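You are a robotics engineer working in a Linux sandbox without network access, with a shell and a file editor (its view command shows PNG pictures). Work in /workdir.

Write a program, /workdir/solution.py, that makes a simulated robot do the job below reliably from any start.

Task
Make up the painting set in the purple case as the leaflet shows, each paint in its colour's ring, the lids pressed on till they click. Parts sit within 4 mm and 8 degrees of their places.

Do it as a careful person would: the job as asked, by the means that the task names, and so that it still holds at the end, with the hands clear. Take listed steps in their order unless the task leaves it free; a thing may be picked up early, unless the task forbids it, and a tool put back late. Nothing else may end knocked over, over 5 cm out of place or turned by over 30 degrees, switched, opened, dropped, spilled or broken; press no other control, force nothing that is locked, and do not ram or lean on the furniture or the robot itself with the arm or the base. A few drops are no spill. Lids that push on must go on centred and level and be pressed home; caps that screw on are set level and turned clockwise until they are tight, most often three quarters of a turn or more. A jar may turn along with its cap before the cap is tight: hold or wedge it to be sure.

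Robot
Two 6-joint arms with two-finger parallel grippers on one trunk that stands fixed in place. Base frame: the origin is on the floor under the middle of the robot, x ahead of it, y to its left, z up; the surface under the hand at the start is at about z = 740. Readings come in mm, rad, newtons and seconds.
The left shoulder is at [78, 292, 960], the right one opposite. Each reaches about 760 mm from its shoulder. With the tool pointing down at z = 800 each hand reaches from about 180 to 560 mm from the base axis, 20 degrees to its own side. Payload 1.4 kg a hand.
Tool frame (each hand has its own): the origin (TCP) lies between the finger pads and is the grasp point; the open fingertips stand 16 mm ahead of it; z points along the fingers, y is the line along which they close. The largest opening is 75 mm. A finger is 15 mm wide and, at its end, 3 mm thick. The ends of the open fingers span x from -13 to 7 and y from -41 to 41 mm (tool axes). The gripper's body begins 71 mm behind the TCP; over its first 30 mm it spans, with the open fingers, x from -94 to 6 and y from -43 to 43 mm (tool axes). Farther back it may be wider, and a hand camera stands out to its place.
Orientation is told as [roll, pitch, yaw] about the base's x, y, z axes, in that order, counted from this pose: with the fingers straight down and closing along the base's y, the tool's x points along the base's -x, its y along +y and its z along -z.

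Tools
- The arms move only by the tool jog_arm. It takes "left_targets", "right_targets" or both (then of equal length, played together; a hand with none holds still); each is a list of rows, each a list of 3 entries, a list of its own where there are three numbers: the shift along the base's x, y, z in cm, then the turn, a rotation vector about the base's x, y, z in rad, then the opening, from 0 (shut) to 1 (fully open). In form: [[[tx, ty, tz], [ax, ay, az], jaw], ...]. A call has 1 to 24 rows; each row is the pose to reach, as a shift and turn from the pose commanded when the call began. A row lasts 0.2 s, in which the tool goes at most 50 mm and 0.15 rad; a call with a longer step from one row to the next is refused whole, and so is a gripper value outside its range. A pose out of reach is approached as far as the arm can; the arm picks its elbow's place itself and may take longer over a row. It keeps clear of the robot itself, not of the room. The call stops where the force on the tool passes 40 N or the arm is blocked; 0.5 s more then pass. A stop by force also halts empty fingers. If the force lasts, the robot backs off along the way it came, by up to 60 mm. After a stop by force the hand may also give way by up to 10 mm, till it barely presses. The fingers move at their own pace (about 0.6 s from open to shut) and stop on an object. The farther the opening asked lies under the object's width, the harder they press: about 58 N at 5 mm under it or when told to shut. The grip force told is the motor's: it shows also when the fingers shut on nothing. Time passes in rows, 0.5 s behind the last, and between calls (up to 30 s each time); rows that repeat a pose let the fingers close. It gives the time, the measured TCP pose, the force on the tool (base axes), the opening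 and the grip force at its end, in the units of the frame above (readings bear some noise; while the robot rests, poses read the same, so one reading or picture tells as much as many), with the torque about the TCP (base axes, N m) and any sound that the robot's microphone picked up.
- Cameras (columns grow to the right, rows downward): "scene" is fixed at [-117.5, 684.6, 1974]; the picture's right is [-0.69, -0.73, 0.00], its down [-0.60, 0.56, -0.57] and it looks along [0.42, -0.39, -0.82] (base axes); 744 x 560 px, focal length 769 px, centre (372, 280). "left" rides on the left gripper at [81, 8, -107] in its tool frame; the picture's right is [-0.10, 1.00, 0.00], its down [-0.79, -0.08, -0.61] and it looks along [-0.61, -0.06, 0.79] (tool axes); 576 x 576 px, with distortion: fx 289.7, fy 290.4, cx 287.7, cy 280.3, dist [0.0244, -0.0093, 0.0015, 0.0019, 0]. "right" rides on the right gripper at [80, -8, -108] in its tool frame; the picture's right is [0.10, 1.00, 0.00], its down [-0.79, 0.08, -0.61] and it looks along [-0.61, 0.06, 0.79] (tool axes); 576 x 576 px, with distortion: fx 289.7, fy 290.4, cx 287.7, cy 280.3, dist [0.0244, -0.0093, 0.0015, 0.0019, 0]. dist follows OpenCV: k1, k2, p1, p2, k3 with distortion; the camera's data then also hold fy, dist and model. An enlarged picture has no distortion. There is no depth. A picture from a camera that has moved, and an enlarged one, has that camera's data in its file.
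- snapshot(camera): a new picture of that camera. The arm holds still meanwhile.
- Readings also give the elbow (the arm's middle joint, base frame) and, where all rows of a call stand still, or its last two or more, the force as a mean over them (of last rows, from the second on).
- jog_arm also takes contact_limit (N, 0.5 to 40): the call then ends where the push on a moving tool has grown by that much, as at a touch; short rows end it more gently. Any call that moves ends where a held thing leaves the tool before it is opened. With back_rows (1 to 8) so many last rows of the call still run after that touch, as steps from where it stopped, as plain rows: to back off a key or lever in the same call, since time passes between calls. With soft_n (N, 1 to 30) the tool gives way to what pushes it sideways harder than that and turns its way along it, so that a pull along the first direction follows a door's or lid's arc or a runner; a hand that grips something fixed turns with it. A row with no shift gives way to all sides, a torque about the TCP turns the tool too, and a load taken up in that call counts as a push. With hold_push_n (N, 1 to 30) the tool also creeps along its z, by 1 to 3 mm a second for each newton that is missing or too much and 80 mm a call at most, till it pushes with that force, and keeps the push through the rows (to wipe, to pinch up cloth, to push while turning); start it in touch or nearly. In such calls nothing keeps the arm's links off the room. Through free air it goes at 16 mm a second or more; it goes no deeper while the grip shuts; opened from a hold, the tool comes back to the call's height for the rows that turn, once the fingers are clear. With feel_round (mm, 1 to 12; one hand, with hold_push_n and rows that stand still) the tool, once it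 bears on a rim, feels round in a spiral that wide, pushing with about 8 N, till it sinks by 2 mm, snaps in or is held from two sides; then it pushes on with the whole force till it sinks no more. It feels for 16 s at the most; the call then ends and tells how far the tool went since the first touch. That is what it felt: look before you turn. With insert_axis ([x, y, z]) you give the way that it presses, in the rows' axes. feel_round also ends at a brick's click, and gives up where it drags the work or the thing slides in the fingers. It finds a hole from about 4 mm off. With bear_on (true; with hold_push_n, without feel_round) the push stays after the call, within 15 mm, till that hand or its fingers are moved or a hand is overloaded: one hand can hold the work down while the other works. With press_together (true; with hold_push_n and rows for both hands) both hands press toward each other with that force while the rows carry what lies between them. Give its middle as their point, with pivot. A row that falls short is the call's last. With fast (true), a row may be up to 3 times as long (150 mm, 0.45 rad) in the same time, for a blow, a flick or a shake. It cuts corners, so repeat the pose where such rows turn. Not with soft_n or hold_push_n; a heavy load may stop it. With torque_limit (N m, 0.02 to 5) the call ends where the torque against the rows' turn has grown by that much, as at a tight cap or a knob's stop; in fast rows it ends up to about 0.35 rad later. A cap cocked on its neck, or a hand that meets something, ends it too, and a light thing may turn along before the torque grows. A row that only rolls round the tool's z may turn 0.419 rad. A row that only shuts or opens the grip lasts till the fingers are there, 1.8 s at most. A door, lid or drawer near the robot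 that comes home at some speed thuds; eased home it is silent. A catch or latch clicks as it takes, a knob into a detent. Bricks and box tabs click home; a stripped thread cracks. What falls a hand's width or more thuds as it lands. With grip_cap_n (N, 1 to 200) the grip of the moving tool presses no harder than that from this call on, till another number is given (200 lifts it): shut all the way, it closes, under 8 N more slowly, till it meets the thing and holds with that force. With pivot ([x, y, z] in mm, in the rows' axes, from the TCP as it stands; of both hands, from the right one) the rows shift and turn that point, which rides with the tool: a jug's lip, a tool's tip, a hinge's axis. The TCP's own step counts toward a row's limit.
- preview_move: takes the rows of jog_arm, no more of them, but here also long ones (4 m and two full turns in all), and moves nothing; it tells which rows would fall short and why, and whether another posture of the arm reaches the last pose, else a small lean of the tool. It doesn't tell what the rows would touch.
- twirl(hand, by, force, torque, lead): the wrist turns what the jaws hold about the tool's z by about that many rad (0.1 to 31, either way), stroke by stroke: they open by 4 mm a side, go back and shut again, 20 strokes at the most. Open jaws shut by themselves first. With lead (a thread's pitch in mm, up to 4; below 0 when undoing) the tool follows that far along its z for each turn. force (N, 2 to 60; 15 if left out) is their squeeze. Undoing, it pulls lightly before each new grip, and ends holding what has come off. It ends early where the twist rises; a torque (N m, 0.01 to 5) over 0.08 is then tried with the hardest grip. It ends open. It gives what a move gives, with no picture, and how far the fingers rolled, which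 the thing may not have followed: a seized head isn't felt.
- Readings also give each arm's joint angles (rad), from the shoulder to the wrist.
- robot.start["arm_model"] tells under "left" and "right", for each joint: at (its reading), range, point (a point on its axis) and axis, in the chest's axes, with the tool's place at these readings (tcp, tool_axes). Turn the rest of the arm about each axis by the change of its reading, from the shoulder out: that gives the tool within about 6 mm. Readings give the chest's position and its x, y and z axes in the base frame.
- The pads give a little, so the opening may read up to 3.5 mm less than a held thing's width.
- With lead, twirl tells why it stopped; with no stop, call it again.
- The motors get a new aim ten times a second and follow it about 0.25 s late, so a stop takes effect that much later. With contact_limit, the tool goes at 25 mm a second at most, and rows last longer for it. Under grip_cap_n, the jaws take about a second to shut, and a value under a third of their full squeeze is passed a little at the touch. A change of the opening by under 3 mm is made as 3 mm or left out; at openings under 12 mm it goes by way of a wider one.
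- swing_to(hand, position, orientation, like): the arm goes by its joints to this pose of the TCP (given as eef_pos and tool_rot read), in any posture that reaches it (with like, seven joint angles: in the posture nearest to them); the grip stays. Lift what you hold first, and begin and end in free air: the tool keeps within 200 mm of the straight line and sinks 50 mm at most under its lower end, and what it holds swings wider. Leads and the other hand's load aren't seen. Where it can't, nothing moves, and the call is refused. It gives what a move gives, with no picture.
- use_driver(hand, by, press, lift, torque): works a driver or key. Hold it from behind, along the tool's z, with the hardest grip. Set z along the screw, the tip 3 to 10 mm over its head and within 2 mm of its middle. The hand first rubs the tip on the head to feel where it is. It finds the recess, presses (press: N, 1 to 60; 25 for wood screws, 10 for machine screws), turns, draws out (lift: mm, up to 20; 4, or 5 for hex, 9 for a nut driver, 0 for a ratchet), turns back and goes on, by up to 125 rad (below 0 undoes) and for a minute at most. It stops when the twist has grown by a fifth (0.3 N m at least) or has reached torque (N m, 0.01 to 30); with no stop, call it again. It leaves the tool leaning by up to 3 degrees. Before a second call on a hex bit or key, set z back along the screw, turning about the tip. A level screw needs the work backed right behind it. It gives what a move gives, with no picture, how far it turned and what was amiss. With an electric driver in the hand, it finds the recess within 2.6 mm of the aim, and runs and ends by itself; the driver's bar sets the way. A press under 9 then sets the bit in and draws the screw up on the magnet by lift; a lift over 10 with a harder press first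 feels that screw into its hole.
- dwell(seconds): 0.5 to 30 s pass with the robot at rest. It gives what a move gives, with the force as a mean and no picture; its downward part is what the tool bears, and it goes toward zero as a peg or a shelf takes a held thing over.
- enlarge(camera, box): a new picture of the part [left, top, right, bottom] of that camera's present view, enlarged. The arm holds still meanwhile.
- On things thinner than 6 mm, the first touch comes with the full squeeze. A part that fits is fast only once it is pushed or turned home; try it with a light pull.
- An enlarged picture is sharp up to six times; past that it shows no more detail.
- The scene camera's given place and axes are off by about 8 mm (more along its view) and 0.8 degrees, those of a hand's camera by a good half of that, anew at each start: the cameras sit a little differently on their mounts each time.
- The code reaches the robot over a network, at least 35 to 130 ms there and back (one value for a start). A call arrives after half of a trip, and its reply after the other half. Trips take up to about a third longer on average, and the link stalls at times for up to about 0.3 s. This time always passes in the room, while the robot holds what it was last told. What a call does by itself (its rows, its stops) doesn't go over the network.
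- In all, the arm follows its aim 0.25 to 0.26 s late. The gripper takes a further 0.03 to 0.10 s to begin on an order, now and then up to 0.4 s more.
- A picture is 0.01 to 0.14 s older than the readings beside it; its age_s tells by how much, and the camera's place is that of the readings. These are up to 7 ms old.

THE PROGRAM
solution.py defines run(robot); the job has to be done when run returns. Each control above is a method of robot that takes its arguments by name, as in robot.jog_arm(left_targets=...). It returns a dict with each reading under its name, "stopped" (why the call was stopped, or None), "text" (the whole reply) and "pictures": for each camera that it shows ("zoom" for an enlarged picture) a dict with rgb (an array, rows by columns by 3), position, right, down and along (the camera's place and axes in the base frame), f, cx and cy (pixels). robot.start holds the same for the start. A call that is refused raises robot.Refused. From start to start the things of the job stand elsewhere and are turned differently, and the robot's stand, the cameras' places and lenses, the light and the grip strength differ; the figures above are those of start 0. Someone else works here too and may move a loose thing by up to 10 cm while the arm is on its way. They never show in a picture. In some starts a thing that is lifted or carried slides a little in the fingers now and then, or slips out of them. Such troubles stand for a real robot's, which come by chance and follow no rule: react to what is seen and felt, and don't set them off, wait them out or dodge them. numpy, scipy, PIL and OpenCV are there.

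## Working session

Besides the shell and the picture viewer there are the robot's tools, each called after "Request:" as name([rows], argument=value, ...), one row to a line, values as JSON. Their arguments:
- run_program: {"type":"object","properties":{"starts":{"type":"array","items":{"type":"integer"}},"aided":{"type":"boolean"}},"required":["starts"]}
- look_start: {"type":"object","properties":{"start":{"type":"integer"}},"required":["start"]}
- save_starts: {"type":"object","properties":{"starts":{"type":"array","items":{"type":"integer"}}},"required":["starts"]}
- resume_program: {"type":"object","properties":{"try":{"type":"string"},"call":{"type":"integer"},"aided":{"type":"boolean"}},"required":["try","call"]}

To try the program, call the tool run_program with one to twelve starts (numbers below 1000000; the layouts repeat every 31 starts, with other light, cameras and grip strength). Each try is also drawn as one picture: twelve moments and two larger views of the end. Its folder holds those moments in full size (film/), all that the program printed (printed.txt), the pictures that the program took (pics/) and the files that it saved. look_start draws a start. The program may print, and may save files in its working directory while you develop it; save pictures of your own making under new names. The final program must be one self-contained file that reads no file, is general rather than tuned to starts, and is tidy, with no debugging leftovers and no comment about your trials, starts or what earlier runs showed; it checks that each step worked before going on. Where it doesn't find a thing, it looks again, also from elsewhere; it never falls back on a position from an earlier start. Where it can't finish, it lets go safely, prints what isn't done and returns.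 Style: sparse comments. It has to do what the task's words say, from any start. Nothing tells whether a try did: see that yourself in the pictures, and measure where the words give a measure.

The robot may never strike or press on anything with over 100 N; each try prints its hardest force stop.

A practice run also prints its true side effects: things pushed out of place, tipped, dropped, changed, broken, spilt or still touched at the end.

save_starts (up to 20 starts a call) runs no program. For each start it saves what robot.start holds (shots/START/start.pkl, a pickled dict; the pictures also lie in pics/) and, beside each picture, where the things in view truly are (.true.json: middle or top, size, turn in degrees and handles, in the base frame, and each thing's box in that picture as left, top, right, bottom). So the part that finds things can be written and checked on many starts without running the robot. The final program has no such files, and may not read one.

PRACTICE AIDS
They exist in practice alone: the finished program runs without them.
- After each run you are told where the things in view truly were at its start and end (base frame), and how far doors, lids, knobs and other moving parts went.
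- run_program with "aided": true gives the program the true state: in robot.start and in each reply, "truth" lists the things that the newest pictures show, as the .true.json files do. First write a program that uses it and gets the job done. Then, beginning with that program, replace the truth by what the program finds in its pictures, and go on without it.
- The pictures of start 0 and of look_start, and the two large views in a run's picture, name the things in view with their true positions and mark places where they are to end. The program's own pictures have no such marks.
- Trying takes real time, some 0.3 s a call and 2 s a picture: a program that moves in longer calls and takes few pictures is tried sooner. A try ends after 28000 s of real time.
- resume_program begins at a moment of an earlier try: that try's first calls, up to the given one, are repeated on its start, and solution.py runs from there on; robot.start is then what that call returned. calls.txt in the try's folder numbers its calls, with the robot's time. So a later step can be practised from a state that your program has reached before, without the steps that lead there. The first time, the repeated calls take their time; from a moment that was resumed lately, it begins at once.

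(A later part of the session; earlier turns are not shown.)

```bash
cd /workdir && cat src/36_parts.py
```

```text
class Upright:
    """A part with upright walls, in its own frame: z from its foot, turned as it lies in the case."""
    GRID = 0.25
    rest = 0.0

    def __init__(self, name, rim, height, rounding, symmetry, colour="white"):
        self.name, self.height, self.rounding, self.symmetry, self.colour = name, height, rounding, symmetry, colour
        self.spin = 0 if symmetry else 2
        self.rim = resample(rim, 1.5)
        self.out = outward(self.rim)
        self.radius = norm(self.rim).max()
        self.layers = [("white", lifted(self.rim, z)) for z in np.linspace(0, height - rounding / 2, 7)]
        inside = np.zeros((320, 320), np.uint8)
        cv2.fillPoly(inside, [np.round((rim / self.GRID + 159.5) * 16).astype(np.int32)], 1, shift=4)
        self.depth = cv2.distanceTransform(inside, cv2.DIST_L2, 5) * self.GRID

    def blocks(self, P, eye):
        """Whether the lines of sight through the points P pass through the part."""
        z = np.linspace(0.1, self.height - 0.1, 40)
        d = P - eye
        d[:, 2] = np.minimum(d[:, 2], -0.05 * norm(d[:, :2]))
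        xy = P[:, None, :2] + d[:, None, :2] * ((z - P[:, 2:]) / d[:, 2:])[..., None]
        inset = self.rounding - np.sqrt(self.rounding ** 2 - np.maximum(z - self.height + self.rounding, 0) ** 2)
        return (sample(self.depth, xy / self.GRID + 159.5) > inset + 0.3).any(1)

    def edges(self, eye):
        """The outline as seen from eye: points, tangents, inward directions and the colours inside."""
        N = lifted(self.out, 0)
        along, r = np.cross(UP, N), self.rounding
        centre = lifted(self.rim, self.height - r) - r * N
        ray = unit(centre - eye)
        away = (ray * N).sum(1)
        top = unit(N * abs(ray[:, 2:]) + UP * abs(away)[:, None])
        near = away < 0
        P = np.where(near[:, None], lifted(self.rim, 0), centre + r * top)
        N = np.where(near[:, None], unit(N - UP), top)
        grazing = np.flatnonzero(near != np.roll(near, 1))
        for z in np.arange(2, self.height - r, 1.5):
            P = np.r_[P, lifted(self.rim[grazing], z)]
            N, along = np.r_[N, lifted(self.out[grazing], 0)], np.r_[along, np.tile(UP, (len(grazing), 1))]
        free = ~self.blocks(P + 0.6 * N, eye)
        return P[free], along[free], -N[free], np.zeros((free.sum(), 3))

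    def creases(self, eye):
        return self.edges(eye)[:2]


class Pot(Upright):
    LABEL, NECK, MOUTH, PAINT = 0.9, 21.0, 13.33, 27.7

    def __init__(self, colour):
        super().__init__(colour, circle(15, 96), 30.0, 1.6, 0, colour)
        hue = "red" if colour == "pink" else colour
        self.layers = [(hue if z < self.NECK else "white", lifted(self.rim, z)) for z in (0, 7, 14, 20, 21, 25, 30)]
        self.layers.append((hue, lifted(circle(12.8), 29.3)))

    def edges(self, eye):
        P, along, inward, tints = super().edges(eye)
        P[:, 2] = np.maximum(P[:, 2], self.LABEL)
        tints[P[:, 2] < self.NECK] = TINT[self.colour]
        N = lifted(circle(1, 56), 0)
        facing = (N * unit(eye * [1, 1, 0])).sum(1)
        band = (facing > 0.3) & (norm(eye[:2]) > 0.2 * eye[2])
        mouth = N * self.MOUTH + UP * np.where(facing > 0, 30, self.PAINT)[:, None]
        steep = eye[2] - 30 > np.where(facing > 0, 0.1, 0.6) * norm(eye[:2])
        more = np.r_[(N * 15 + UP * self.NECK)[band], mouth[steep]]
        around = np.cross(UP, unit(more * [1, 1, 0]))
        into = np.where(more[:, 2:] == self.NECK, -UP, np.cross(UP, around))
        return (np.r_[P, more], np.r_[along, around], np.r_[inward, into],
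                np.r_[tints, np.tile(TINT[self.colour], (len(more), 1))])

    def creases(self, eye):
        return turned_lines(eye, 15, (self.LABEL, self.NECK, 29), ((14.1, 30), (self.MOUTH, 30)))


class Lid(Upright):
    def __init__(self):
        super().__init__("lid", circle(17.5, 96), 11.7, 1.3, 0)


def turned_lines(eye, radius, levels, on_top):
    """The lines on a round part that show from eye, as points and tangents."""
    N = lifted(circle(1, 72), 0)
    near = N[N @ unit(eye * [1, 1, 0]) > 0.35]
    rings = [near * radius + z * UP for z in levels] + [N * r + z * UP for r, z in on_top if eye[2] > z + 8]
    P = np.concatenate(rings)
    turn_off = np.arccos(min(radius / norm(eye[:2]), 1))
    z = np.arange(levels[0] + 1, levels[-1], 1.0)
    sides = np.concatenate([radius * rz(a) @ unit(eye * [1, 1, 0]) + z[:, None] * UP for a in (turn_off, -turn_off)])
    return np.r_[P, sides], np.r_[unit(np.cross(UP, P)), np.tile(UP, (len(sides), 1))]


class Brush:
    """Lies along y with its bristles ahead."""
    name, symmetry, spin, height, radius, rest = "brush", 1, 1, 10.0, 63.0, 12.0
    END, FERRULE, BRISTLES, TIP = -62.5, 27.5, 44.5, 62.5

    def __init__(self):
        self.rim = resample(np.array([[5, self.END], [5, self.TIP], [-5, self.TIP], [-5, self.END]]), 2.5)
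        self.out = outward(self.rim)
        spans = (("red", self.END, self.FERRULE), ("grey", self.FERRULE, self.BRISTLES), ("tan", self.BRISTLES, 60))
        self.layers = [(hue, np.array([[w, a, z], [w, b, z], [-w, b, z], [-w, a, z]]))
                       for w, z in ((3.5, 1.5), (5, 5), (3.5, 8.5)) for hue, a, b in spans]

    def edges(self, eye):
        axis = np.array([0.0, 1.0, 0.0])
        y = np.arange(self.END + 2, self.FERRULE - 1, 2.0)
        centre = vec(0, np.r_[y, y], 5)
        N = unit(np.cross(centre - eye, axis)) * np.repeat([1, -1], len(y))[:, None]
        parts = [(centre + 5 * N, np.tile(axis, (len(N), 1)), -N)]
        ring = np.insert(circle(1, 40), 1, 0, axis=1)
        facing = ring @ unit((eye - [0, 0, 5]) * [1, 0, 1])
        for y, inward, shown in ((self.FERRULE, -axis, facing > 0.3),
                                 (self.END, axis, facing * np.sign(eye[1] - self.END) > 0.3)):
            parts.append((5 * ring[shown] + [0, y, 5], np.cross(ring[shown], axis), np.tile(inward, (shown.sum(), 1))))
        P, along, inward = [np.concatenate(p) for p in zip(*parts)]
        return P, along, inward, np.tile(TINT["handle"], (len(P), 1))

    def creases(self, eye):
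        return self.edges(eye)[:2]


def shrunk(P, by):
    P = resample(P, 0.5)
    Q = P - by * outward(P)
    return Q[norm(Q[:, None] - P).min(1) > by - 0.03]


MODELS = {name: Upright(name, shrunk(outline(POCKETS[name]), 1.05), height, rounding, symmetry)
          for name, height, rounding, symmetry in (("star", 16.7, 2.4, 5), ("butterfly", 16.1, 2.0, 1),
                                                   ("daisy", 16.1, 2.7, 6), ("frog", 16.7, 2.0, 1),
                                                   ("heart", 18.4, 1.8, 1), ("paw", 15.9, 1.7, 1))}
MODELS.update({colour: Pot(colour) for colour in PAINTS})
MODELS.update(lid=Lid(), brush=Brush())


def off_white(logs, white):
    d = logs - white
    return np.hypot(greenness(d), 0.25 * (d[..., 0] - d[..., 2]))


def hue_maps(logs, white):
    """For each hue, from -1 to 1, how much the pixels look like it."""
    c, light = chroma(logs - white), (logs - white).mean(-1)
    plain = (0.085 - off_white(logs, white)) / 0.04
    maps = {"white": np.minimum(plain, (light + 0.95) / 0.15), "grey": plain + 0.5,
            "tan": np.minimum((c[..., 0] - c[..., 2] - 0.12) / 0.1, (c[..., 0] - c[..., 1] + 0.02) / 0.03)}
    for hue, tint, least in (("red", "handle", 0.2), ("yellow", "yellow", 0.6), ("green", "green", 0.33),
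                             ("blue", "blue", 0.3)):
        amount = c @ unit(TINT[tint])
        maps[hue] = np.minimum((amount - least) / 0.08, (amount / (norm(c) + 1e-6) - 0.82) / 0.06)
    return {hue: m.clip(-1, 1).astype(np.float32) for hue, m in maps.items()}


def match(view, cam, spot, choices, span):
    """Slides silhouettes over the picture round a spot. Gives (score, model, pose), the best first."""
    middle = np.r_[spot[:2], spot[2] + 8]
    centre, scale = view.project(cam, middle), view.f / max((middle - cam[:3, 3]) @ cam[:3, 2], 30)
    half = int(max(model.radius for model, _ in choices) * 1.25 + 14)
    steps = np.arange(-half - span, half + span + 1)
    u = centre + scale * vec(*np.meshgrid(steps, steps))
    shown = view.shows(u)
    maps = {hue: m * shown for hue, m in hue_maps(sample(view.log, u), view.white).items()}
    found = []
    for model, yaw in choices:
        T = flat(*spot[:2], yaw, spot[2])
        hues = sorted({hue for hue, _ in model.layers})
        drawn = np.zeros((2 * half + 1, 2 * half + 1), np.uint8)
        for hue, P in model.layers:
            corners = ((view.project(cam, apply(T, P)) - centre) / scale + half).clip(-999, 999)
            cv2.fillPoly(drawn, [np.round(corners * 8).astype(np.int32)], hues.index(hue) + 1, shift=3)
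        score = sum(cv2.matchTemplate(maps[hue], (drawn == i + 1).astype(np.float32), cv2.TM_CCORR)
                    for i, hue in enumerate(hues))
        _, best, _, at = cv2.minMaxLoc(score)
        T[:2, 3] = view.ground(cam, centre + scale * (np.array(at) - span), middle[2])[:2]
        found.append((best, model, T))
    return sorted(found, key=lambda f: -f[0])


class Fit:
    """A part's pose fitted to its edges in a picture, with the share of the visible edge that agrees."""

    def __init__(self, view, cam, model, guess, prior, reaches=(4, 2.5, 1.5, 1), start=None):
        self.model, self.pose = model, guess if start is None else start
        self.share, self.shown, self.information, self.points = 0.0, 0.0, np.zeros((6, 6)), np.zeros((0, 2))
        scale = view.f / max((guess[:3, 3] - cam[:3, 3]) @ cam[:3, 2], 30)
        if model.spin:
            axis = np.r_[0, 0, 0, guess[:3, model.spin]]
            prior = prior + 1e6 * np.outer(axis, axis)
        self.guess, self.prior = guess, prior
        for reach in reaches:
            eye = inv(self.pose) @ cam
            P, along, inward, tints = model.edges(eye[:3, 3])
            u, n = view.normals(eye, P, along, inward)
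            shown = view.shows(u) & view.shows(u - 3 * n)
            if shown.sum() < 12:
                self.share = 0.0
                return
            P, u, n, tints = apply(self.pose, P[shown]), u[shown], n[shown], tints[shown]
            pixels = max(round(reach * scale), 3)
            offset, strength, _, _ = scan(view, u, n, pixels, lambda c: self.likeness(c, tints, view.white))
            ok = (strength > 0.025) & view.shows(u + (offset[:, None] - 2) * n)
            g = view.slopes(cam, P[ok], n[ok])
            x, H, r = robust_step(np.c_[g, np.cross(P[ok] - self.pose[:3, 3], g)], offset[ok], prior,
                                  between(self.pose, guess), max(0.6, 0.25 * scale, pixels / 5))
            self.pose, self.information = nudged(self.pose, x), H / 4
            self.share = np.exp(-0.5 * (r / max(0.8, 0.45 * scale)) ** 2).sum() / len(u)
            self.shown, self.points = shown.mean(), u[ok] + offset[ok, None] * n[ok]

    def sharpen(self, view, cam):
        """Moves the pose onto the sharpest lines nearby, trying several distances from the camera."""
        for ranges in ((0, -1.5, 1.5, -3, 3, -5, 5), (0,)):
            eye, middle = inv(self.pose) @ cam, apply(self.pose, UP * self.model.height / 2)
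            scale = view.f / ((middle - cam[:3, 3]) @ cam[:3, 2])
            P, along = self.model.creases(eye[:3, 3])
            u, n = view.normals(eye, P, along, along)
            shown = view.shows(u)
            if shown.sum() < 12:
                return self
            P, u, n = apply(self.pose, P[shown]), u[shown], n[shown]
            offsets, weights = ridges(view, u, n, max(1.1 * scale, 3))
            g = view.slopes(cam, P, n)
            J = np.c_[g, np.cross(P - self.pose[:3, 3], g)]
            pull, tries = between(self.pose, self.guess), []
            for further in ranges:
                x = np.r_[further * unit(middle - cam[:3, 3]), 0, 0, 0]
                for spread in np.maximum(scale * np.array([0.22, 0.15, 0.1, 0.07, 0.07, 0.07]), 0.5):
                    near = weights * np.exp(-0.5 * ((offsets - (J @ x)[:, None]) / spread) ** 2)
                    w = near / (near.sum(1, keepdims=True) + 0.15) / (2 * spread) ** 2
                    x = np.linalg.solve(J.T @ (J * w.sum(1)[:, None]) + self.prior,
                                        J.T @ (w * offsets).sum(1) + self.prior @ pull)
                tries.append((np.log1p(near.sum(1) / 0.15).sum() / 4 - 0.5 * (x - pull) @ self.prior @ (x - pull), x))
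            self.pose = nudged(self.pose, max(tries, key=lambda t: t[0])[1])
        return self

    @staticmethod
    def likeness(logs, tints, white):
        pale = 0.3 * np.minimum((logs - white).mean(-1) + 0.7, 0) - np.minimum(off_white(logs, white), 0.3)
        coloured = 0.4 * ((logs - white) * unit(tints)[:, None]).sum(-1)
        return np.where(tints.any(1)[:, None], coloured, pale)


LYING = stiffness([15, 15, 3], [1.5, 1.5, 15])
FAR_OFF = stiffness([15, 15, 0.1], [0.5, 0.5, 15])


def paint_of(view, cam, T):
    """Tells red from pink by the deepest colour, as glare pales the paint."""
    side = 15 * unit((cam[:3, 3] - T[:3, 3]) * [1, 1, 0])
    depth = 0
    for P in (lifted(circle(7, 12), 28), np.array([rz(a) @ side + z * UP for a in (-0.5, 0, 0.5) for z in (8, 12, 16)])):
        u = view.project(cam, T[:3, 3] + P)
        logs = sample(view.log, u[None])[0]
        depth = max(depth, np.median((logs[:, 0] - logs[:, 1]) * view.shows(u)))
    return "red" if depth > 0.92 else "pink"


def best_fit(view, cam, spot, choices, span, tries=4):
    fits, found = [], match(view, cam, spot, choices, span)
    for score, model, T in found:
        if score < max(60, 0.7 * found[0][0]) or len(fits) == tries:
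            break
        period = 2 * np.pi / max(model.symmetry, 1)
        if not any(f.model is model and abs(wrap(yaw_of(f.pose) - yaw_of(T), period)) < 16 * DEG for f in fits):
            fits.append(Fit(view, cam, model, T, FAR_OFF if view.name == "scene" else LYING))
            fits[-1].merit = fits[-1].share + 0.5 * score / found[0][0]
    best = max(fits, key=lambda f: f.merit, default=None)
    if best is None or best.share < 0.6 or best.shown < 0.5:
        return None
    if best.model.name in ("red", "pink"):
        best.model = MODELS[paint_of(view, cam, best.pose)]
    return best


def turns_of(model):
    period = 360 / model.symmetry if model.symmetry else 1
    return [(model, a * DEG) for a in np.arange(0, period, 12)]


def detect(view, cam, low, high, skip):
    """All the parts that show between two corners of the table, but for spots that `skip` turns down."""
    step = 2.0
    logs, shown, P = view.plan_view(cam, TABLE + 14, low, high, step)
    maps = {hue: np.where(shown, m, -1).astype(np.float32) for hue, m in hue_maps(logs, view.white).items()}
    reach = norm(vec(*np.mgrid[-30:31, -30:31])) * step
    disc, ring = [m.astype(np.float32) / m.sum() for m in (reach <= 11, abs(reach - 52) < 8)]
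    thing = cv2.filter2D(np.max([maps[hue] for hue in ("white", "red", "yellow", "green", "blue")], 0), -1, disc)
    bare = shown & (table_green(logs) | (logs.mean(-1) < view.light - 0.8))
    thing[cv2.filter2D(bare.astype(np.float32), -1, ring) < 0.25 * cv2.filter2D(shown.astype(np.float32), -1, ring)] = -1
    thing = cv2.GaussianBlur(thing, (0, 0), 3)
    choices = [c for name, model in MODELS.items() if name not in ("pink", "brush") for c in turns_of(model)]
    fits = []
    for _ in range(40):
        i = np.unravel_index(thing.argmax(), thing.shape)
        if thing[i] < 0.25:
            break
        fit = None if skip(P[i]) else best_fit(view, cam, np.r_[P[i][:2], TABLE], choices, 16)
        thing[norm(P - P[i]) < 22] = -1
        if fit and not any(norm(f.pose[:2, 3] - fit.pose[:2, 3]) < 20 for f in fits):
            fits.append(fit)
            thing[norm(P[..., :2] - fit.pose[:2, 3]) < fit.model.radius + 6] = -1
    count, labels = cv2.connectedComponents((maps["red"] > 0).astype(np.uint8))
    for label in range(1, count):
        points = P[labels == label]
        if 80 < len(points) < 600 and not skip(points.mean(0)):
            middle, (w, h), angle = cv2.minAreaRect(points[:, :2].astype(np.float32))
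            if max(w, h) > 50 and min(w, h) < 35:
                yaw = angle * DEG + (w > h) * np.pi / 2
                fits.append(best_fit(view, cam, np.r_[middle, TABLE + Brush.rest],
                                     [(MODELS["brush"], yaw + a) for a in (0, np.pi)], 35))
    return [f for f in fits if f]
```

```bash
cd /workdir && cat src/40_arm.py src/50_rig.py src/55_world.py
```

```text
LOW = np.array([-2.58, -1.53, 0.27, -1.53, 0.06, -2.05])
HIGH = np.array([3.0, 2.05, 3.05, 1.53, 3.08, 2.05])
TOOL = np.array([44.0, 0.0, 166.3])
PARKED = np.array([-1.75, -0.5, 2.0, 1.5, np.pi / 2, 0.0])


def root(hand):
    return np.array([60.0, 300.0 * SIDE[hand], 960.0])


def links(hand, q):
    s = SIDE[hand]
    steps = [pose(root(hand), rz(-s * q[..., 0])), pose((20, 0, 0), ry(q[..., 1])), pose((0, 0, 264), ry(q[..., 2])),
             pose((-60, 0, 245), ry(q[..., 3])), pose((0, 0, 74), rx(-s * (q[..., 4] - np.pi / 2))),
             pose(R=rz(-s * q[..., 5])) @ pose(TOOL)]
    for i in range(1, 6):
        steps[i] = steps[i - 1] @ steps[i]
    return steps


def forward(hand, q):
    return links(hand, q)[-1]


def inverse(hand, T):
    """Joint angles for tool poses, and by how many mm the stretched arm would overreach them."""
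    s, R = SIDE[hand], T[..., :3, :3]
    w = T[..., :3, 3] - R @ TOOL - root(hand)
    azimuth = np.arctan2(w[..., 1], w[..., 0])
    M = rz(-azimuth) @ R
    pitch, side = np.arctan2(M[..., 0, 2], M[..., 2, 2]) % (2 * np.pi), -np.arcsin(M[..., 1, 2].clip(-1, 1))
    N = rx(-side) @ ry(-pitch) @ M
    u, v = norm(w[..., :2]) - 20 - 74 * np.sin(pitch), w[..., 2] - 74 * np.cos(pitch)
    upper, fore = 264.0, np.hypot(60, 245)
    bend = np.arccos(((u * u + v * v - upper ** 2 - fore ** 2) / (2 * upper * fore)).clip(-1, 1))
    q2 = np.arctan2(u, v) - np.arctan2(fore * np.sin(bend), upper + fore * np.cos(bend))
    q3 = bend + np.arctan2(60, 245)
    q = vec(-s * azimuth, q2, q3, pitch - q2 - q3, np.pi / 2 - s * side, -s * np.arctan2(N[..., 1, 0], N[..., 0, 0]))
    return q, upper + fore - np.hypot(u, v)


def flex(hand, q):
    """How far the links' weight bends each joint beyond its reading."""
    L = links(hand, q)
    joints = [T[..., :3, 3] for T in L]
    middles = [(A + B) / 2 for A, B in zip(joints[1:4], joints[2:5])]
    middles += [(L[4] @ [0, 0, 20, 1])[..., :3], (L[5] @ [-39, 0, -96, 1])[..., :3]]
    bent = np.zeros(q.shape)
    for j, give in enumerate((0.036, 0.023, 0.64, 1.25), 1):
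        lever = sum(w * (p - joints[j]) for p, w in zip(middles[j - 1:], (11.8, 9.8, 4.4, 3.9, 5.9)[j - 1:]))
        axis = -SIDE[hand] * L[j][..., :3, 0] if j == 4 else L[j][..., :3, 1]
        bent[..., j] = (np.cross(lever, -UP) * axis).sum(-1) / 1000 * give * DEG
    return bent


def attitude(heading, tilt=0.0, lean=0.0):
    """The tool's axes: facing `heading`, the closing line leaning, the fingers tilted forward about it."""
    return rz(heading) @ rx(lean) @ ry(-tilt) @ DOWN


def polar(hand, T):
    """A tool pose as radius, azimuth, height, heading off the azimuth, tilt and lean of the closing line."""
    d, R = T[:3, 3] - root(hand), T[:3, :3] @ DOWN
    azimuth, heading = np.arctan2(d[1], d[0]), np.arctan2(-R[0, 1], R[1, 1])
    return np.array([norm(d[:2]), azimuth, T[2, 3], wrap(heading - azimuth), np.arctan2(R[2, 0], R[2, 2]),
                     np.arcsin(R[2, 1])])


def from_polar(hand, c):
    r, azimuth, z, heading, tilt, lean = np.moveaxis(c, -1, 0)
    p = vec(r * np.cos(azimuth) + root(hand)[0], r * np.sin(azimuth) + root(hand)[1], z)
    return pose(p, attitude(azimuth + heading, tilt, lean))


def sweep(hand, A, B, n):
    """Poses from A to B, straight but for keeping off the arm's base; what is level at both ends stays level."""
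    c = np.linspace(polar(hand, A), polar(hand, B), n)
    d = np.linspace(A[:2, 3], B[:2, 3], n) - root(hand)[:2]
    c[:, 0], c[:, 1] = np.maximum(norm(d), min(c[0, 0], c[-1, 0], 400)), np.arctan2(d[:, 1], d[:, 0])
    return from_polar(hand, c)


class Calibration:
    """A Kalman filter for the arms' true joint zeros, bases and camera mounts, the scene camera and the case."""
    PART = {"left": slice(0, 17), "right": slice(17, 34), "scene": slice(34, 40), "case": slice(40, 43)}

    def __init__(self, mounts):
        self.mounts = mounts
        arm = np.r_[np.array([1.8, 0.6, 0.8, 3, 2.5, 2.5]) * DEG, 24, 22, 3, 0.25 * DEG, 0.35 * DEG,
                    [4.5] * 3, [0.4 * DEG] * 3]
        self.cov = np.diag(np.r_[arm, arm, [12.0] * 3, [1.0 * DEG] * 3, 0, 0, 0] ** 2)
        self.x = np.zeros(43)
        self.x[[1, 18]], self.x[[10, 27]] = 0.65 * DEG, -1.0 * DEG

    def of(self, name, x=None):
        return (self.x if x is None else x)[self.PART[name]]

    def base(self, hand, x=None):
        return nudged(pose(root(hand)), np.r_[self.of(hand, x)[6:11], 0]) @ pose(-root(hand))

    def offsets(self, hand, q, x=None):
        return self.of(hand, x)[:6] + flex(hand, q)

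    def tool(self, hand, q, x=None):
        return self.base(hand, x) @ forward(hand, q + self.offsets(hand, q, x))

    def joints(self, hand, T):
        q, spare = inverse(hand, inv(self.base(hand)) @ T)
        return q - self.offsets(hand, q), spare

    def mount(self, hand, x=None):
        return nudged(self.mounts[hand], self.of(hand, x)[11:])

    def camera(self, view, x=None):
        if view.name == "scene":
            return nudged(view.given, self.of("scene", x))
        read = view.given @ inv(self.mounts[view.name])
        return self.tool(view.name, view.q, x) @ inv(forward(view.name, view.q)) @ read @ self.mount(view.name, x)

    def case(self, x=None):
        return flat(*self.of("case", x))

    def loosen_case(self, mm):
        self.cov[40:, 40:] += np.diag([mm, mm, mm / 120]) ** 2

    def learn(self, name, predict, seen, information, noise):
        """Takes in a seen pose; gives how many spreads it lay off the prediction."""
        cov = np.linalg.inv(information + stiffness(100, 30)) + np.linalg.inv(noise)
        x = self.x
        for _ in range(3):
            T = predict(x)
            J = np.zeros((6, len(x)))
            for i in np.r_[self.PART[name], self.PART["case"]]:
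                J[:, i] = between(T, predict(x + 1e-5 * (np.arange(len(x)) == i))) / 1e-5
            off = between(T, seen) + J @ (x - self.x)
            S = J @ self.cov @ J.T + cov
            surprise = np.sqrt(off @ np.linalg.solve(S, off) / 6)
            gain = self.cov @ J.T @ np.linalg.inv(S + cov * max(surprise ** 2 / 4 - 1, 0))
            x = self.x + gain @ off
        self.x, self.cov = x, self.cov - gain @ J @ self.cov
        self.cov = (self.cov + self.cov.T) / 2
        return surprise


class Rig:
    """Moves the arms and takes pictures in true, calibrated coordinates."""
    LAG = np.array([4.0, 6.0, 3.0, 3.0, 4.0, 3.5]) / 1000
    PACE = 0.2

    def __init__(self, robot):
        self.robot, self.state = robot, robot.start
        self.pictures = robot.start["pictures"]
        self.aim = {hand: self.reading(hand) for hand in SIDE}
        self.jaw = {hand: 75.0 for hand in SIDE}
        self.light = {name: View(picture).light for name, picture in self.pictures.items()}
        self.parked, self.unsure = dict.fromkeys(SIDE, False), dict.fromkeys(SIDE, False)
        self.cal = Calibration({hand: inv(self.reading(hand)) @ given_pose(self.pictures[hand]) for hand in SIDE})

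    def reading(self, hand):
        R = Rotation.from_euler("xyz", self.state[hand + "_tool_rot"]).as_matrix()
        return pose(self.state[hand + "_eef_pos"], R @ DOWN)

    def q(self, hand):
        return np.delete(self.state[hand + "_joint angles"], 2)

    def opening(self, hand):
        return self.state[hand + "_opening"]

    def tool(self, hand):
        q = self.q(hand)
        return self.cal.tool(hand, q) @ inv(forward(hand, q)) @ self.reading(hand)

    def command(self, hand, T):
        return forward(hand, self.cal.joints(hand, T)[0].clip(LOW, HIGH))

    def swing(self, hand, q):
        T = forward(hand, q)
        self.state = self.robot.swing_to(hand=hand, position=T[:3, 3].tolist(), like=np.insert(q, 2, 0).tolist(),
                                         orientation=Rotation.from_matrix(T[:3, :3] @ DOWN).as_euler("xyz").tolist())
        self.aim[hand], self.unsure[hand] = T, False

    def play(self, hand, aims, jaws=None, **options):
        """Sends commanded poses as rows, one each."""
        jaws = np.broadcast_to(self.jaw[hand] if jaws is None else jaws, len(aims)).clip(0, 75)
        for i in range(0, len(aims), 24):
            steps = [between(self.aim[hand], T) for T in aims[i:i + 24]]
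            rows = [[(x[:3] / 10).tolist(), x[3:].tolist(), float(jaw / 75)] for x, jaw in zip(steps, jaws[i:])]
            self.state = self.robot.jog_arm(**{hand + "_targets": rows}, **options)
            self.aim[hand], self.jaw[hand] = aims[i:i + 24][-1], jaws[i:i + 24][-1]
            if self.state["stopped"] or "out of reach" in self.state["text"]:
                self.aim[hand], self.unsure[hand] = self.reading(hand), True
                return False
        return True

    def press(self, hand, force, rows=1, **options):
        """Pushes straight down with this force."""
        self.play(hand, [self.aim[hand]] * rows, hold_push_n=force, insert_axis=[0, 0, -1], **options)
        self.aim[hand], self.unsure[hand] = self.reading(hand), True

    def resync(self, hand):
        """Makes the commanded pose known again; only in free air."""
        if self.unsure[hand]:
            self.swing(hand, inverse(hand, self.aim[hand])[0])

    def route(self, hand, stations, step=45.0):
        """Commanded poses through true tool poses, eased in and out, with the joints' lag allowed for at the end."""
        stations = [self.tool(hand)] + list(stations)
        aims, share = [], np.linspace(0, 1, 41)
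        for A, B in zip(stations, stations[1:]):
            q = self.cal.joints(hand, sweep(hand, A, B, len(share)))[0]
            if A is stations[0]:
                q += (1 - share[:, None]) ** 2 * (inverse(hand, self.aim[hand])[0] - q[0])
            if B is stations[-1]:
                q += share[:, None] ** 2 * self.LAG * np.tanh((q[-1] - q[-9]) / 0.0008)
            q = q.clip(LOW, HIGH)
            dense = forward(hand, q)
            moves = np.array([between(S, T) for S, T in zip(dense, dense[1:])])
            cost = np.r_[0, np.cumsum(np.max([norm(moves[:, :3]) / step, norm(moves[:, 3:]) / 0.14,
                                              abs(np.diff(q, axis=0)).max(1) / self.PACE], 0) + 1e-6)]
            k = np.arange(int(cost[-1] + 2.6)) + 0.5
            marks = np.cumsum(np.minimum(np.minimum(k, k[::-1]) / 2.2, 1))
            aims += list(forward(hand, vec(*[np.interp(marks / marks[-1] * cost[-1], cost, c) for c in q.T])))
        return self.spaced(hand, aims)

    def spaced(self, hand, aims):
        out = [self.aim[hand]]
        for T in aims:
            A, x = out[-1], between(out[-1], T)
            n = int(max(norm(x[:3]) / 49.5, norm(x[3:]) / 0.148)) + 1
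            out += [nudged(A, x * k / n) for k in range(1, n + 1)]
        return out[1:]

    def move(self, hand, *stations, jaw=None, step=45.0, **options):
        return self.play(hand, self.route(hand, stations, step), jaw, **options)

    def settle(self, hand, T, within=0.6, tries=3):
        """Works off what the tool still lacks of a pose close by; gives the remainder."""
        want = self.cal.joints(hand, T)[0]
        for _ in range(tries):
            off = between(self.tool(hand), T)
            if norm(off[:3]) < within and norm(off[3:]) < 1.5 * DEG:
                break
            q, sent = self.q(hand), inverse(hand, self.aim[hand])[0]
            way = np.tanh((want - q) / 0.001)
            pull = (self.LAG - (sent - q) * np.sign(way)).clip(0, 2 * self.LAG) * way
            self.play(hand, self.spaced(hand, [forward(hand, (sent + want - q + 0.8 * pull).clip(LOW, HIGH))]))
            note("settle", off[:3], between(self.tool(hand), T)[:3])  # dev
        return between(self.tool(hand), T)

    def shift(self, hand, *steps, **options):
        """Rows of shifts in mm from the present command."""
        aims = [pose(step) @ self.aim[hand] for step in steps]
        return self.play(hand, aims, **options)

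    def grip(self, hand, jaw, **options):
        return self.play(hand, [self.aim[hand]], jaw, **options)

    def look(self, name, box=None, margin=1.5):
        height, width = self.pictures[name]["rgb"].shape[:2]
        reply = self.robot.enlarge(camera=name, box=[float(b) for b in (box or (0, 0, width, height))])
        view = View(reply["pictures"]["zoom"], name, self.light[name])
        self.light[name] = view.light
        if name != "scene":
            view.q, view.opening = self.q(name), self.opening(name)
            hide_gripper(view, self.cal.mount(name), margin)
        for hand in SIDE:
            if hand != name and (name == "scene" or not self.parked[hand]):
                hide_arm(view, self.cal.camera(view), self.cal.base(hand) @ np.array(links(hand, self.q(hand))))
        return view

    def look_at(self, name, points):
        """An enlarged picture that takes in these points."""
        p = self.pictures[name]
        cam = nudged(given_pose(p), self.cal.of("scene")) if name == "scene" else \
            self.tool(name) @ self.cal.mount(name)
        v = apply(inv(cam), points)
        size = np.array(p["rgb"].shape[1::-1])
        u = (p["f"] * v[:, :2] / np.maximum(v[:, 2:], 1) + [p["cx"], p["cy"]]).clip(0, size)
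        half = size / 2 * max((np.ptp(u, axis=0) / size).max(), 1 / 6)
        middle = ((u.max(0) + u.min(0)) / 2).clip(half, size - half)
        return self.look(name, [*(middle - half), *(middle + half)])


class Part:
    def __init__(self, model, T):
        self.model, self.pose = model, T
        self.place = None

    @property
    def xy(self):
        return self.pose[:2, 3]


def level(T):
    return flat(*T[:2, 3], yaw_of(T), T[2, 3])


def rectangle(x0, x1, y0, y1):
    return np.array([[x0, y0, 0], [x1, y0, 0], [x1, y1, 0], [x0, y1, 0]], float)


def disc(radius):
    n = int(radius)
    return (norm(vec(*np.mgrid[-n:n + 1, -n:n + 1])) <= radius).astype(np.uint8)


class World:
    """The table as seen so far: its bare places, the leaflet, the brushes' rest and the parts."""
    LOW, HIGH, CELL = np.array([0.0, -800.0]), np.array([1100.0, 900.0]), 2.0

    def __init__(self, cal):
        self.cal, self.parts, self.rests, self.leaflet = cal, [], [], None
        self.grid = vec(*np.meshgrid(*[np.arange(a, b, self.CELL) for a, b in zip(self.LOW, self.HIGH)]))
        self.seen, self.green, self.pale, self.dark = np.zeros((4,) + self.grid.shape[:2], bool)

    def cell(self, P):
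        return (P[..., :2] - self.LOW) / self.CELL

    def on_case(self, P, margin=0.0):
        case = self.cal.case()
        return (abs((P[..., :2] - case[:2, 3]) @ case[:2, :2]) < [160 + margin, 104 + margin]).all(-1)

    def behind_leaflet(self, P):
        if self.leaflet is None:
            return np.full(P.shape[:-1], -1.0)
        Q = (P[..., :2] - self.leaflet[:2, 3]) @ self.leaflet[:2, :2]
        return np.where(abs(Q[..., 1]) < 225, Q[..., 0], -1.0)

    def chart(self, view, cam):
        logs, shown, P = view.plan_view(cam, TABLE, self.LOW, self.HIGH, self.CELL)
        shown &= norm(P[..., :2] - cam[:2, 3]) < 2.2 * (cam[2, 3] - TABLE)
        light, plain = logs.mean(-1) - view.light, abs(greenness(logs) - 0.02) < 0.065
        self.seen |= shown
        self.green |= shown & table_green(logs)
        self.pale |= shown & plain & (light > -0.7)
        self.dark |= shown & plain & (light < -0.8)

    def find_leaflet(self):
        """Its foot is the long border between the table and paper behind the case."""
        side = (self.pale & ~self.green).astype(np.float32)[::2, ::2] - self.green[::2, ::2]
        P = self.grid[::2, ::2]
        d = P - self.cal.case()[:2, 3]
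        allowed = (d[..., 0] > 120) & (d[..., 0] < 420) & (abs(d[..., 1]) < 160)
        best = 0.45
        for yaw in np.arange(-14, 15, 2) * DEG:
            Q = vec(*np.meshgrid(np.arange(-80, 81, 4), np.arange(-216, 217, 4))) @ rz(yaw)[:2, :2]
            template = (np.sign(Q[..., 0]) * (abs(Q) < [18, 205]).all(-1)).astype(np.float32)
            score = cv2.filter2D(side, -1, template / abs(template).sum()) * allowed
            if score.max() > best:
                best, self.leaflet = score.max(), flat(*P.reshape(-1, 2)[score.argmax()], yaw)

    def mat(self):
        dark = cv2.morphologyEx((self.dark & ~self.green).astype(np.float32), cv2.MORPH_OPEN, disc(5))
        return 3 * cv2.morphologyEx(dark, cv2.MORPH_CLOSE, disc(20))

    def ground(self, model, xy):
        """The height of the foot of a part that lies here."""
        if model.name == "brush" and any(norm(T[:2, 3] - xy) < 12 for T in self.rests):
            return TABLE + model.rest
        return TABLE + float(sample(self.mat(), self.cell(xy)[None, None])[0, 0])

    def heights(self, without=None):
        """How high things stand over the table, cell by cell."""
        H = np.maximum(self.mat(), (3.5 * self.behind_leaflet(self.grid)).clip(0, 320).astype(np.float32))

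        def draw(T, P, height):
            cv2.fillPoly(H, [np.round(self.cell(apply(T, P)) * 8).astype(np.int32)], float(height), shift=3)

        for T in self.rests:
            draw(T, rectangle(-22, 22, -45, 51), 5)
            draw(T, rectangle(-22, 22, -40, -26), 14)
            draw(T, rectangle(-22, 22, 28, 42), 14)
        case = self.cal.case()
        draw(case, rectangle(-160, 160, -104, 104), RIM)
        draw(case, rectangle(-153, 153, -97, 97), FOAM)
        for slot in SLOTS:
            draw(case, lifted(CASE.holes[slot], 0), FLOOR)
        for part in sorted(self.parts, key=lambda p: self.pose_of(p)[2, 3] + p.model.height):
            if part is not without:
                T = self.pose_of(part)
                draw(T, lifted(part.model.rim, 0), T[2, 3] - TABLE + part.model.height + 1)
        return H

    def pose_of(self, part):
        return self.cal.case() @ home(part.model, part.place) if part.place else part.pose

    def clearance(self, H, P):
        """The least height of each set of points over the map H."""
        i = self.cell(P).round().astype(int)
        under = H[i[..., 1].clip(0, H.shape[0] - 1), i[..., 0].clip(0, H.shape[1] - 1)]
        return (P[..., 2] - TABLE - under).min(-1)

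    def bare_spots(self, H, radius):
        bare = cv2.morphologyEx(self.green.astype(np.uint8), cv2.MORPH_CLOSE, disc(16)) & (H == 0)
        room = cv2.distanceTransform(bare.astype(np.uint8), cv2.DIST_L2, 5)[::5, ::5] * self.CELL
        P = self.grid[::5, ::5]
        room[(P[..., 0] > 660) | (abs(P[..., 1]) > 600)] = 0
        spots = []
        while room.max() > radius:
            spots.append(P.reshape(-1, 2)[np.minimum(room, radius + 35).argmax()])
            room[norm(P - spots[-1]) < 45] = 0
        return np.reshape(spots, (-1, 2))

    def loose(self, name=None):
        return [p for p in self.parts if not p.place and name in (None, p.model.name)]

    def missing(self, name):
        return COUNTS.get(name, 1) - sum(p.model.name == name for p in self.parts)

    def absorb(self, fit):
        """Takes a sighting as the known part nearest to it, or as a new one."""
        T, name = level(fit.pose), fit.model.name
        here = [p for p in self.loose() if norm(p.xy - T[:2, 3]) < (30 if p.model is fit.model else 20)]
        same = [p for p in here if p.model is fit.model]
        if not same and self.missing(name) <= 0:
            if name in COUNTS or fit.share < 0.7 or not self.loose(name):
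                return None
            same = self.loose(name)
        part = same[0] if same else Part(fit.model, T)
        part.pose = T
        self.parts = [p for p in self.parts if p not in here and p is not part] + [part]
        return part


COUNTS = {"lid": len(PAINTS), "brush": len(SLOTS)}
LID_ON = FLOOR + 20.5


def home(model, place):
    """Where a part ends, in the case's frame."""
    return flat(*{**FIGURES, **PAINTS, **SLOTS}[place], 0, LID_ON if model.name == "lid" else FLOOR)
```

```bash
cd /workdir && cat src/57_plan.py src/60_sight.py
```

```text
HEADINGS = np.arange(36) * 10 * DEG
TILTS = np.array([0, 10, 19, 27, 34, 40, 45, 49, 52, 55, 58]) * DEG
PAD = resample(np.array([[5.7, 16.3], [-6.5, 16.3], [-46, -27.5], [5.7, -27.5]]), 0.5)


def pad_span(tilt, height):
    """From the TCP: the pad's lowest level, and how far back and ahead it reaches within `height` above that."""
    Q = np.insert(PAD, 1, 0, axis=1) @ attitude(0, tilt).T
    low = Q[:, 2].min()
    x = Q[Q[:, 2] <= low + height, 0]
    return low, x.min(), x.max()


def pinch(P, N, back, ahead):
    """For pads from x = back to ahead closing along y: the middle, the width and how askew the contacts push."""
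    inside = (P[:, 0] > back) & (P[:, 0] < ahead)
    if inside.sum() < 8:
        return 0.0, 0.0, np.pi
    P, N = P[inside], N[inside]
    touch = [s * P[:, 1] > (s * P[:, 1]).max() - 0.35 for s in (1, -1)]
    width, (a, b) = np.ptp(P[:, 1]), [P[t, 0] for t in touch]
    skew = np.arctan2(max(a.min() - b.max(), b.min() - a.max(), 0), width)
    slope = max(np.arcsin(max(N[t, 0].min(), -N[t, 0].max(), 0)) for t in touch)
    return (P[:, 1].max() + P[:, 1].min()) / 2, width, max(skew, 0.7 * slope)


class Grasps:
    """The ways to hold a part, as arrays; `pose` is the tool in the part's frame.

    Those not marked `firm` hold it high and near its edge, only to bring it within reach."""

    def __init__(self, model):
        rows = list(self.of_brush() if model.name == "brush" else self.of_upright(model))
        self.pose, self.heading, self.tilt, self.width, self.opening, self.cost, self.firm = map(np.array, zip(*rows))
        if model.name == "brush":
            self.twins = pose((0, 0, 5)) @ pose(R=ry(np.arange(-6, 7) * 12 * DEG)) @ pose((0, 0, -5))
        else:
            n = model.symmetry or len(HEADINGS)
            self.twins = flat(0, 0, np.arange(n) * 2 * np.pi / n, 0)

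    @staticmethod
    def of_brush():
        for i in (9, 27):
            for j, tilt in enumerate(TILTS[:8]):
                low, back, ahead = pad_span(tilt, 4)
                for lean in np.arange(-3, 4) * 12 * DEG:
                    G = pose((0, 0, 5), rz(HEADINGS[i]) @ rx(lean)) @ pose((-(back + ahead) / 2, 0, -4 - low),
                                                                          attitude(0, tilt))
                    yield G, i, j, 10.0, 24.0, (lean / 0.5) ** 2, True

    @staticmethod
    def of_upright(model):
        levels = {"lid": (2.8, 5.0)}.get(model.name, (12.0, 21.0) if model.name in PAINTS else (5.5, 9.0))
        rim = resample(model.rim, 0.5)
        shifts = (0, 3, -3, 6, -6) if model.symmetry else (0,)
        for j, tilt in enumerate(TILTS):
            for firm, foot in zip((True, False), levels):
                if not firm and tilt < 44 * DEG:
                    continue
                low, back, ahead = pad_span(tilt, min(model.height - 1.5 - foot, 9))
                _, far_back, far_ahead = pad_span(tilt, model.height + 2 - foot)
                middle, half = (back + ahead) / 2, (ahead - back) / 2
                for i, heading in enumerate(HEADINGS):
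                    P, N = rim @ rz(heading)[:2, :2], outward(rim) @ rz(heading)[:2, :2]
                    options = []
                    for shift in shifts if firm else (-5, -9, -13) if model.symmetry else (-3,):
                        pinches = [pinch(P, N, shift + e - half, shift + e + half) for e in (0, -1.5, 1.5)]
                        askew = np.mean([p[2] for p in pinches])
                        options.append(((askew / (13 * DEG)) ** 2 + (shift / 6) ** 2 * firm, shift, *pinches[0][:2]))
                    for cost, shift, y, width in [min(options)] if firm else options:
                        x = shift - middle
                        swept = P[(P[:, 0] > x + far_back - 3) & (P[:, 0] < x + far_ahead + 3), 1]
                        if cost < 4:
                            yield (pose(R=rz(heading)) @ pose((x, y, foot - low), attitude(0, tilt)), i, j, width,
                                   min(2 * abs(swept - y).max() + 13, 75), cost + 4 * (not firm), firm)


class Move:
    """One pick and place: `grasp` is the tool in the part's frame; `goal` is a pose in the case or on the table."""

    def __init__(self, hand, grasps, i, goal, place, cost):
        self.hand, self.goal, self.place, self.cost = hand, goal, place, cost
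        self.grasp, self.width, self.opening = grasps.pose[i], grasps.width[i], grasps.opening[i]


class Planner:
    def __init__(self, world):
        self.world, self.cal = world, world.cal
        self.grasps = {}

    def points(self, hand, T, opening):
        P, side = hand_points(self.cal.mount(hand))
        return apply(T, P) + (np.asarray(opening)[..., None] * side / 2)[..., None] * T[..., None, :3, 1]

    def maps(self, part):
        H = self.world.heights(part)
        return H, cv2.dilate(H, disc(1.5)), cv2.dilate(H, disc(4))

    def strain(self, hand, T, opening, maps, least=0.7):
        """The cost of standing at tool poses: infinite out of reach or in collision."""
        shape, T = T.shape[:-2], T.reshape(-1, 4, 4)
        opening, cost = np.broadcast_to(opening, shape).ravel(), np.full(len(T), np.inf)
        q, spare = inverse(hand, inv(self.cal.base(hand)) @ T)
        i = np.flatnonzero((spare > 0.5) & (q > LOW - 0.15).all(1) & (q < HIGH + 0.15).all(1))
        both = np.array([self.cal.joints(hand, raised(T[i], dz))[0] for dz in (0, 50)])
        room = np.delete(np.minimum(both - LOW, HIGH - both), 2, axis=2).min((0, 2), initial=9)
        ok = (room > 0.02) & (both[0, :, 2] > LOW[2]) & (both[0, :, 2] < 2.6)
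        i, room = i[ok], room[ok]
        for k in range(0, len(i), 2000):
            some = i[k:k + 2000]
            P = self.points(hand, T[some], opening[some])
            tight, wide = [self.world.clearance(H, P) for H in maps[1:]]
            cost[some] = np.where(tight < least, np.inf, 2.0 * (wide < 0) + (2 - tight).clip(0))
        tilt = np.arccos((-T[i, 2, 2]).clip(-1, 1))
        cost[i] += (tilt / 0.75) ** 4 + 4 * (1 - room / 0.25).clip(0) ** 2 + 3 * (1 - spare[i] / 20).clip(0) ** 2
        return cost.reshape(shape)

    def plan(self, part, places, busy=None, least=0.7):
        """The first move of the cheapest way into one of the places, by way of the table where need be."""
        model, case, maps = part.model, self.cal.case(), self.maps(part)
        if model.name not in self.grasps:
            self.grasps[model.name] = Grasps(model)
        g = self.grasps[model.name]
        goals = np.concatenate([home(model, place) @ g.twins for place in places])
        take, leave, target = {}, {}, {}
        for hand in SIDE:
            take[hand] = self.strain(hand, part.pose @ g.pose, g.opening, maps, least) + g.cost + 1.5 * (hand != busy)
            kinds = np.flatnonzero(g.firm & ((g.heading == 0) | bool(model.symmetry)))
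            T = raised(case @ goals, short_of_home(model))[:, None] @ g.pose[kinds]
            cost = 2 * self.strain(hand, T, g.width[kinds] + RELEASE, maps, least)
            leave[hand], target[hand] = np.full(len(g.pose), np.inf), np.zeros((len(g.pose), 2), int)
            if model.symmetry:
                leave[hand][kinds], target[hand][kinds, 0] = cost.min(0), cost.argmin(0)
            else:
                for n, k in enumerate(kinds):
                    alike = g.firm & (g.tilt == g.tilt[k])
                    leave[hand][alike], target[hand][alike, 0] = cost[:, n].min(), cost[:, n].argmin()
                    target[hand][alike, 1] = g.heading[alike]
        moves = []
        for hand in SIDE:
            i = (take[hand] + leave[hand]).argmin()
            k, back = target[hand][i]
            moves.append(Move(hand, g, i, goals[k] @ flat(0, 0, -HEADINGS[back], 0), places[k // len(g.twins)],
                              take[hand][i] + leave[hand][i]))
        if min(m.cost for m in moves) > STOPOVER:
            moves += self.by_table(model, g, maps, take, leave)
        best = min(moves, key=lambda m: m.cost)
        return best if np.isfinite(best.cost) else None

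    def by_table(self, model, g, maps, take, leave):
        spots = self.world.bare_spots(maps[0], model.radius + 12)
        if not len(spots):
            return []
        turned = (np.arange(len(HEADINGS))[:, None] + g.heading) % len(HEADINGS)
        costs = {}
        for hand in SIDE:
            table = np.full((len(spots), len(HEADINGS), len(TILTS), 2), np.inf, np.float32)
            for j, firm in set(zip(g.tilt, g.firm)):
                alike = np.flatnonzero((g.tilt == j) & (g.firm == firm))
                i = alike[g.cost[alike].argmin()]
                T = flat(spots[:, :1], spots[:, 1:], HEADINGS - HEADINGS[g.heading[i]]) @ g.pose[i]
                table[:, :, j, int(firm)] = self.strain(hand, T, g.opening[alike].max(), maps)
            costs[hand] = table[:, turned, g.tilt, g.firm.astype(int)]
        to_go = dict(leave)
        for _ in range(3):
            onward = np.min([(costs[h] + to_go[h] + g.cost).min(2) for h in SIDE], 0) + STOPOVER
            via = {h: (costs[h] + onward[..., None]).reshape(-1, len(g.pose)) for h in SIDE}
            to_go = {h: np.minimum(leave[h], via[h].min(0)) for h in SIDE}
        moves = []
        for hand in SIDE:
            total = take[hand] + via[hand].min(0)
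            i = total.argmin()
            spot, k = divmod(via[hand][:, i].argmin(), len(HEADINGS))
            moves.append(Move(hand, g, i, flat(*spots[spot], HEADINGS[k]), None, total[i]))
        return moves


STOPOVER = 9.0
RELEASE = 7.0


def short_of_home(model):
    """How far above its end a part is let go, so that the fingers stay off the case."""
    return 4.0 if model.name in FIGURES else 3.0 if model.name == "brush" else 0.0


class Setback(Exception):
    """A step did not turn out as planned."""


def body_points(model):
    return np.r_[lifted(model.rim[::2], 0), lifted(model.rim[::2], model.height)]


def in_frame(T, mm, deg):
    """A prior whose spreads are given along the axes of T."""
    M = np.kron(np.eye(2), T[:3, :3])
    return M @ stiffness(mm, deg) @ M.T


class Sight:
    """Keeps the calibration and the world up to date from pictures."""

    def __init__(self, rig, world):
        self.rig, self.cal, self.world = rig, rig.cal, world

    def mask(self, view, cam, bodies):
        """Hides (model, pose) pairs in a copy of the view."""
        view = copy.copy(view)
        view.hidden = view.hidden.copy()
        for model, T in bodies:
            P = apply(T, body_points(model))
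            depth = (P - cam[:3, 3]) @ cam[:3, 2]
            if depth.min() > 10:
                view.hide(view.project(cam, P), 1.0 * view.f / depth.mean())
        return view

    def bodies(self, without=None):
        return [(p.model, self.world.pose_of(p)) for p in self.world.parts if p is not without]

    def case_corners(self, margin=25):
        return apply(self.cal.case(), [[x * (160 + margin), y * (104 + margin), FOAM] for x in (-1, 1) for y in (-1, 1)])

    def case(self, view, bodies=(), rough=False):
        """The case's pose as it shows in this view, or None."""
        filled = [p.place for p in self.world.parts if p.place]
        cam = self.cal.camera(view)
        view = self.mask(view, cam, bodies)
        eye = inv(self.cal.case()) @ cam
        if rough:
            eye = align_case_roughly(view, eye, stiffness(20, 4))
        eye, information, good, share = align_case(view, eye, stiffness(10, 3), filled)
        if good < 60 or share < 0.4:
            note("no case", view.name, good, share)  # dev
            return None
        noise = stiffness(0.05, 0.01) if view.name == "scene" else stiffness(0.5, 0.15)
        surprise = self.cal.learn(view.name, lambda x: inv(self.cal.case(x)) @ self.cal.camera(view, x), eye,
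                                  information, noise)
        cam = self.cal.camera(view)
        eye = align_case(view, inv(self.cal.case()) @ cam, stiffness(1.0, 0.25), filled, (4, 3), eye)[0]
        note("case", view.name, good, share, surprise)  # dev
        return cam @ inv(eye)

    def fingers(self, view):
        mount, information = align_fingers(view, self.cal.mount(view.name), (12, 8, 4, 3))
        if information is None:
            return False
        self.cal.learn(view.name, lambda x: self.cal.mount(view.name, x), mount, information, stiffness(0.4, 0.15))
        return True

    def scan(self, view, low, high, without=None):
        """Takes in the parts that show on the table between two corners."""
        world, cam = self.world, self.cal.camera(view)

        def skip(P):
            return world.on_case(P, 6) or world.behind_leaflet(P) > 0

        found = []
        for fit in detect(view, cam, low, high, skip):
            if not skip(fit.pose[:3, 3]):
                found.append(world.absorb(fit))
        note("scan", view.name, [p and (p.model.name, p.xy.round().tolist()) for p in found])  # dev
        return [part for part in found if part]

    def lying(self, view, part, span=22):
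        """The part's pose where it is thought to lie, or None."""
        model, cam = part.model, self.cal.camera(view)
        choices = [(model, yaw_of(part.pose) + a * DEG) for a in ((0, -9, 9) if model.symmetry else (0,))]
        fit = best_fit(view, cam, part.pose[:3, 3], choices, span)
        if fit is None:
            return None
        T = flat(*fit.pose[:2, 3], yaw_of(fit.pose), self.world.ground(model, fit.pose[:2, 3]))
        fit = Fit(view, cam, model, T, stiffness([15, 15, 1.0], [0.5, 0.5, 15]), (1.5, 1, 1), fit.pose)
        fit.sharpen(view, cam)
        note("lying", model.name, between(part.pose, fit.pose)[:3], fit.pose[2, 3], fit.share, fit.shown)  # dev
        show(view, cam, fit)  # dev
        return fit.pose if fit.share > 0.5 else None

    def in_hand(self, view, model, held):
        """The part's pose in the tool's frame, looked for about `held`, or None."""
        cam = self.cal.camera(view)
        tool = cam @ inv(self.cal.mount(view.name))
        guess = tool @ held
        best = Fit(view, cam, model, guess, in_frame(tool, [2, 1, 2], [1, 2.5, 2]), (2.5, 1.5, 1, 1))
        if best.share < 0.65:
            wide = in_frame(tool, [10, 1.5, 10], [3, 15, 8])
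            for x, z, pitch in itertools.product((0, -5, 5), (0, -5, 5, 10), (0, -12, 12)):
                start = nudged(guess, np.r_[tool[:3, :3] @ [x, 0, z], tool[:3, 1] * pitch * DEG])
                fit = Fit(view, cam, model, guess, wide, (4, 2.5, 1.5, 1), start)
                best = fit if fit.share > best.share + 0.08 else best
        best.sharpen(view, cam)
        note("in hand", between(guess, best.pose)[:3], between(guess, best.pose)[3:] / DEG, best.share, best.shown)  # dev
        show(view, cam, best)  # dev
        return inv(tool) @ best.pose if best.share > 0.45 else None
```

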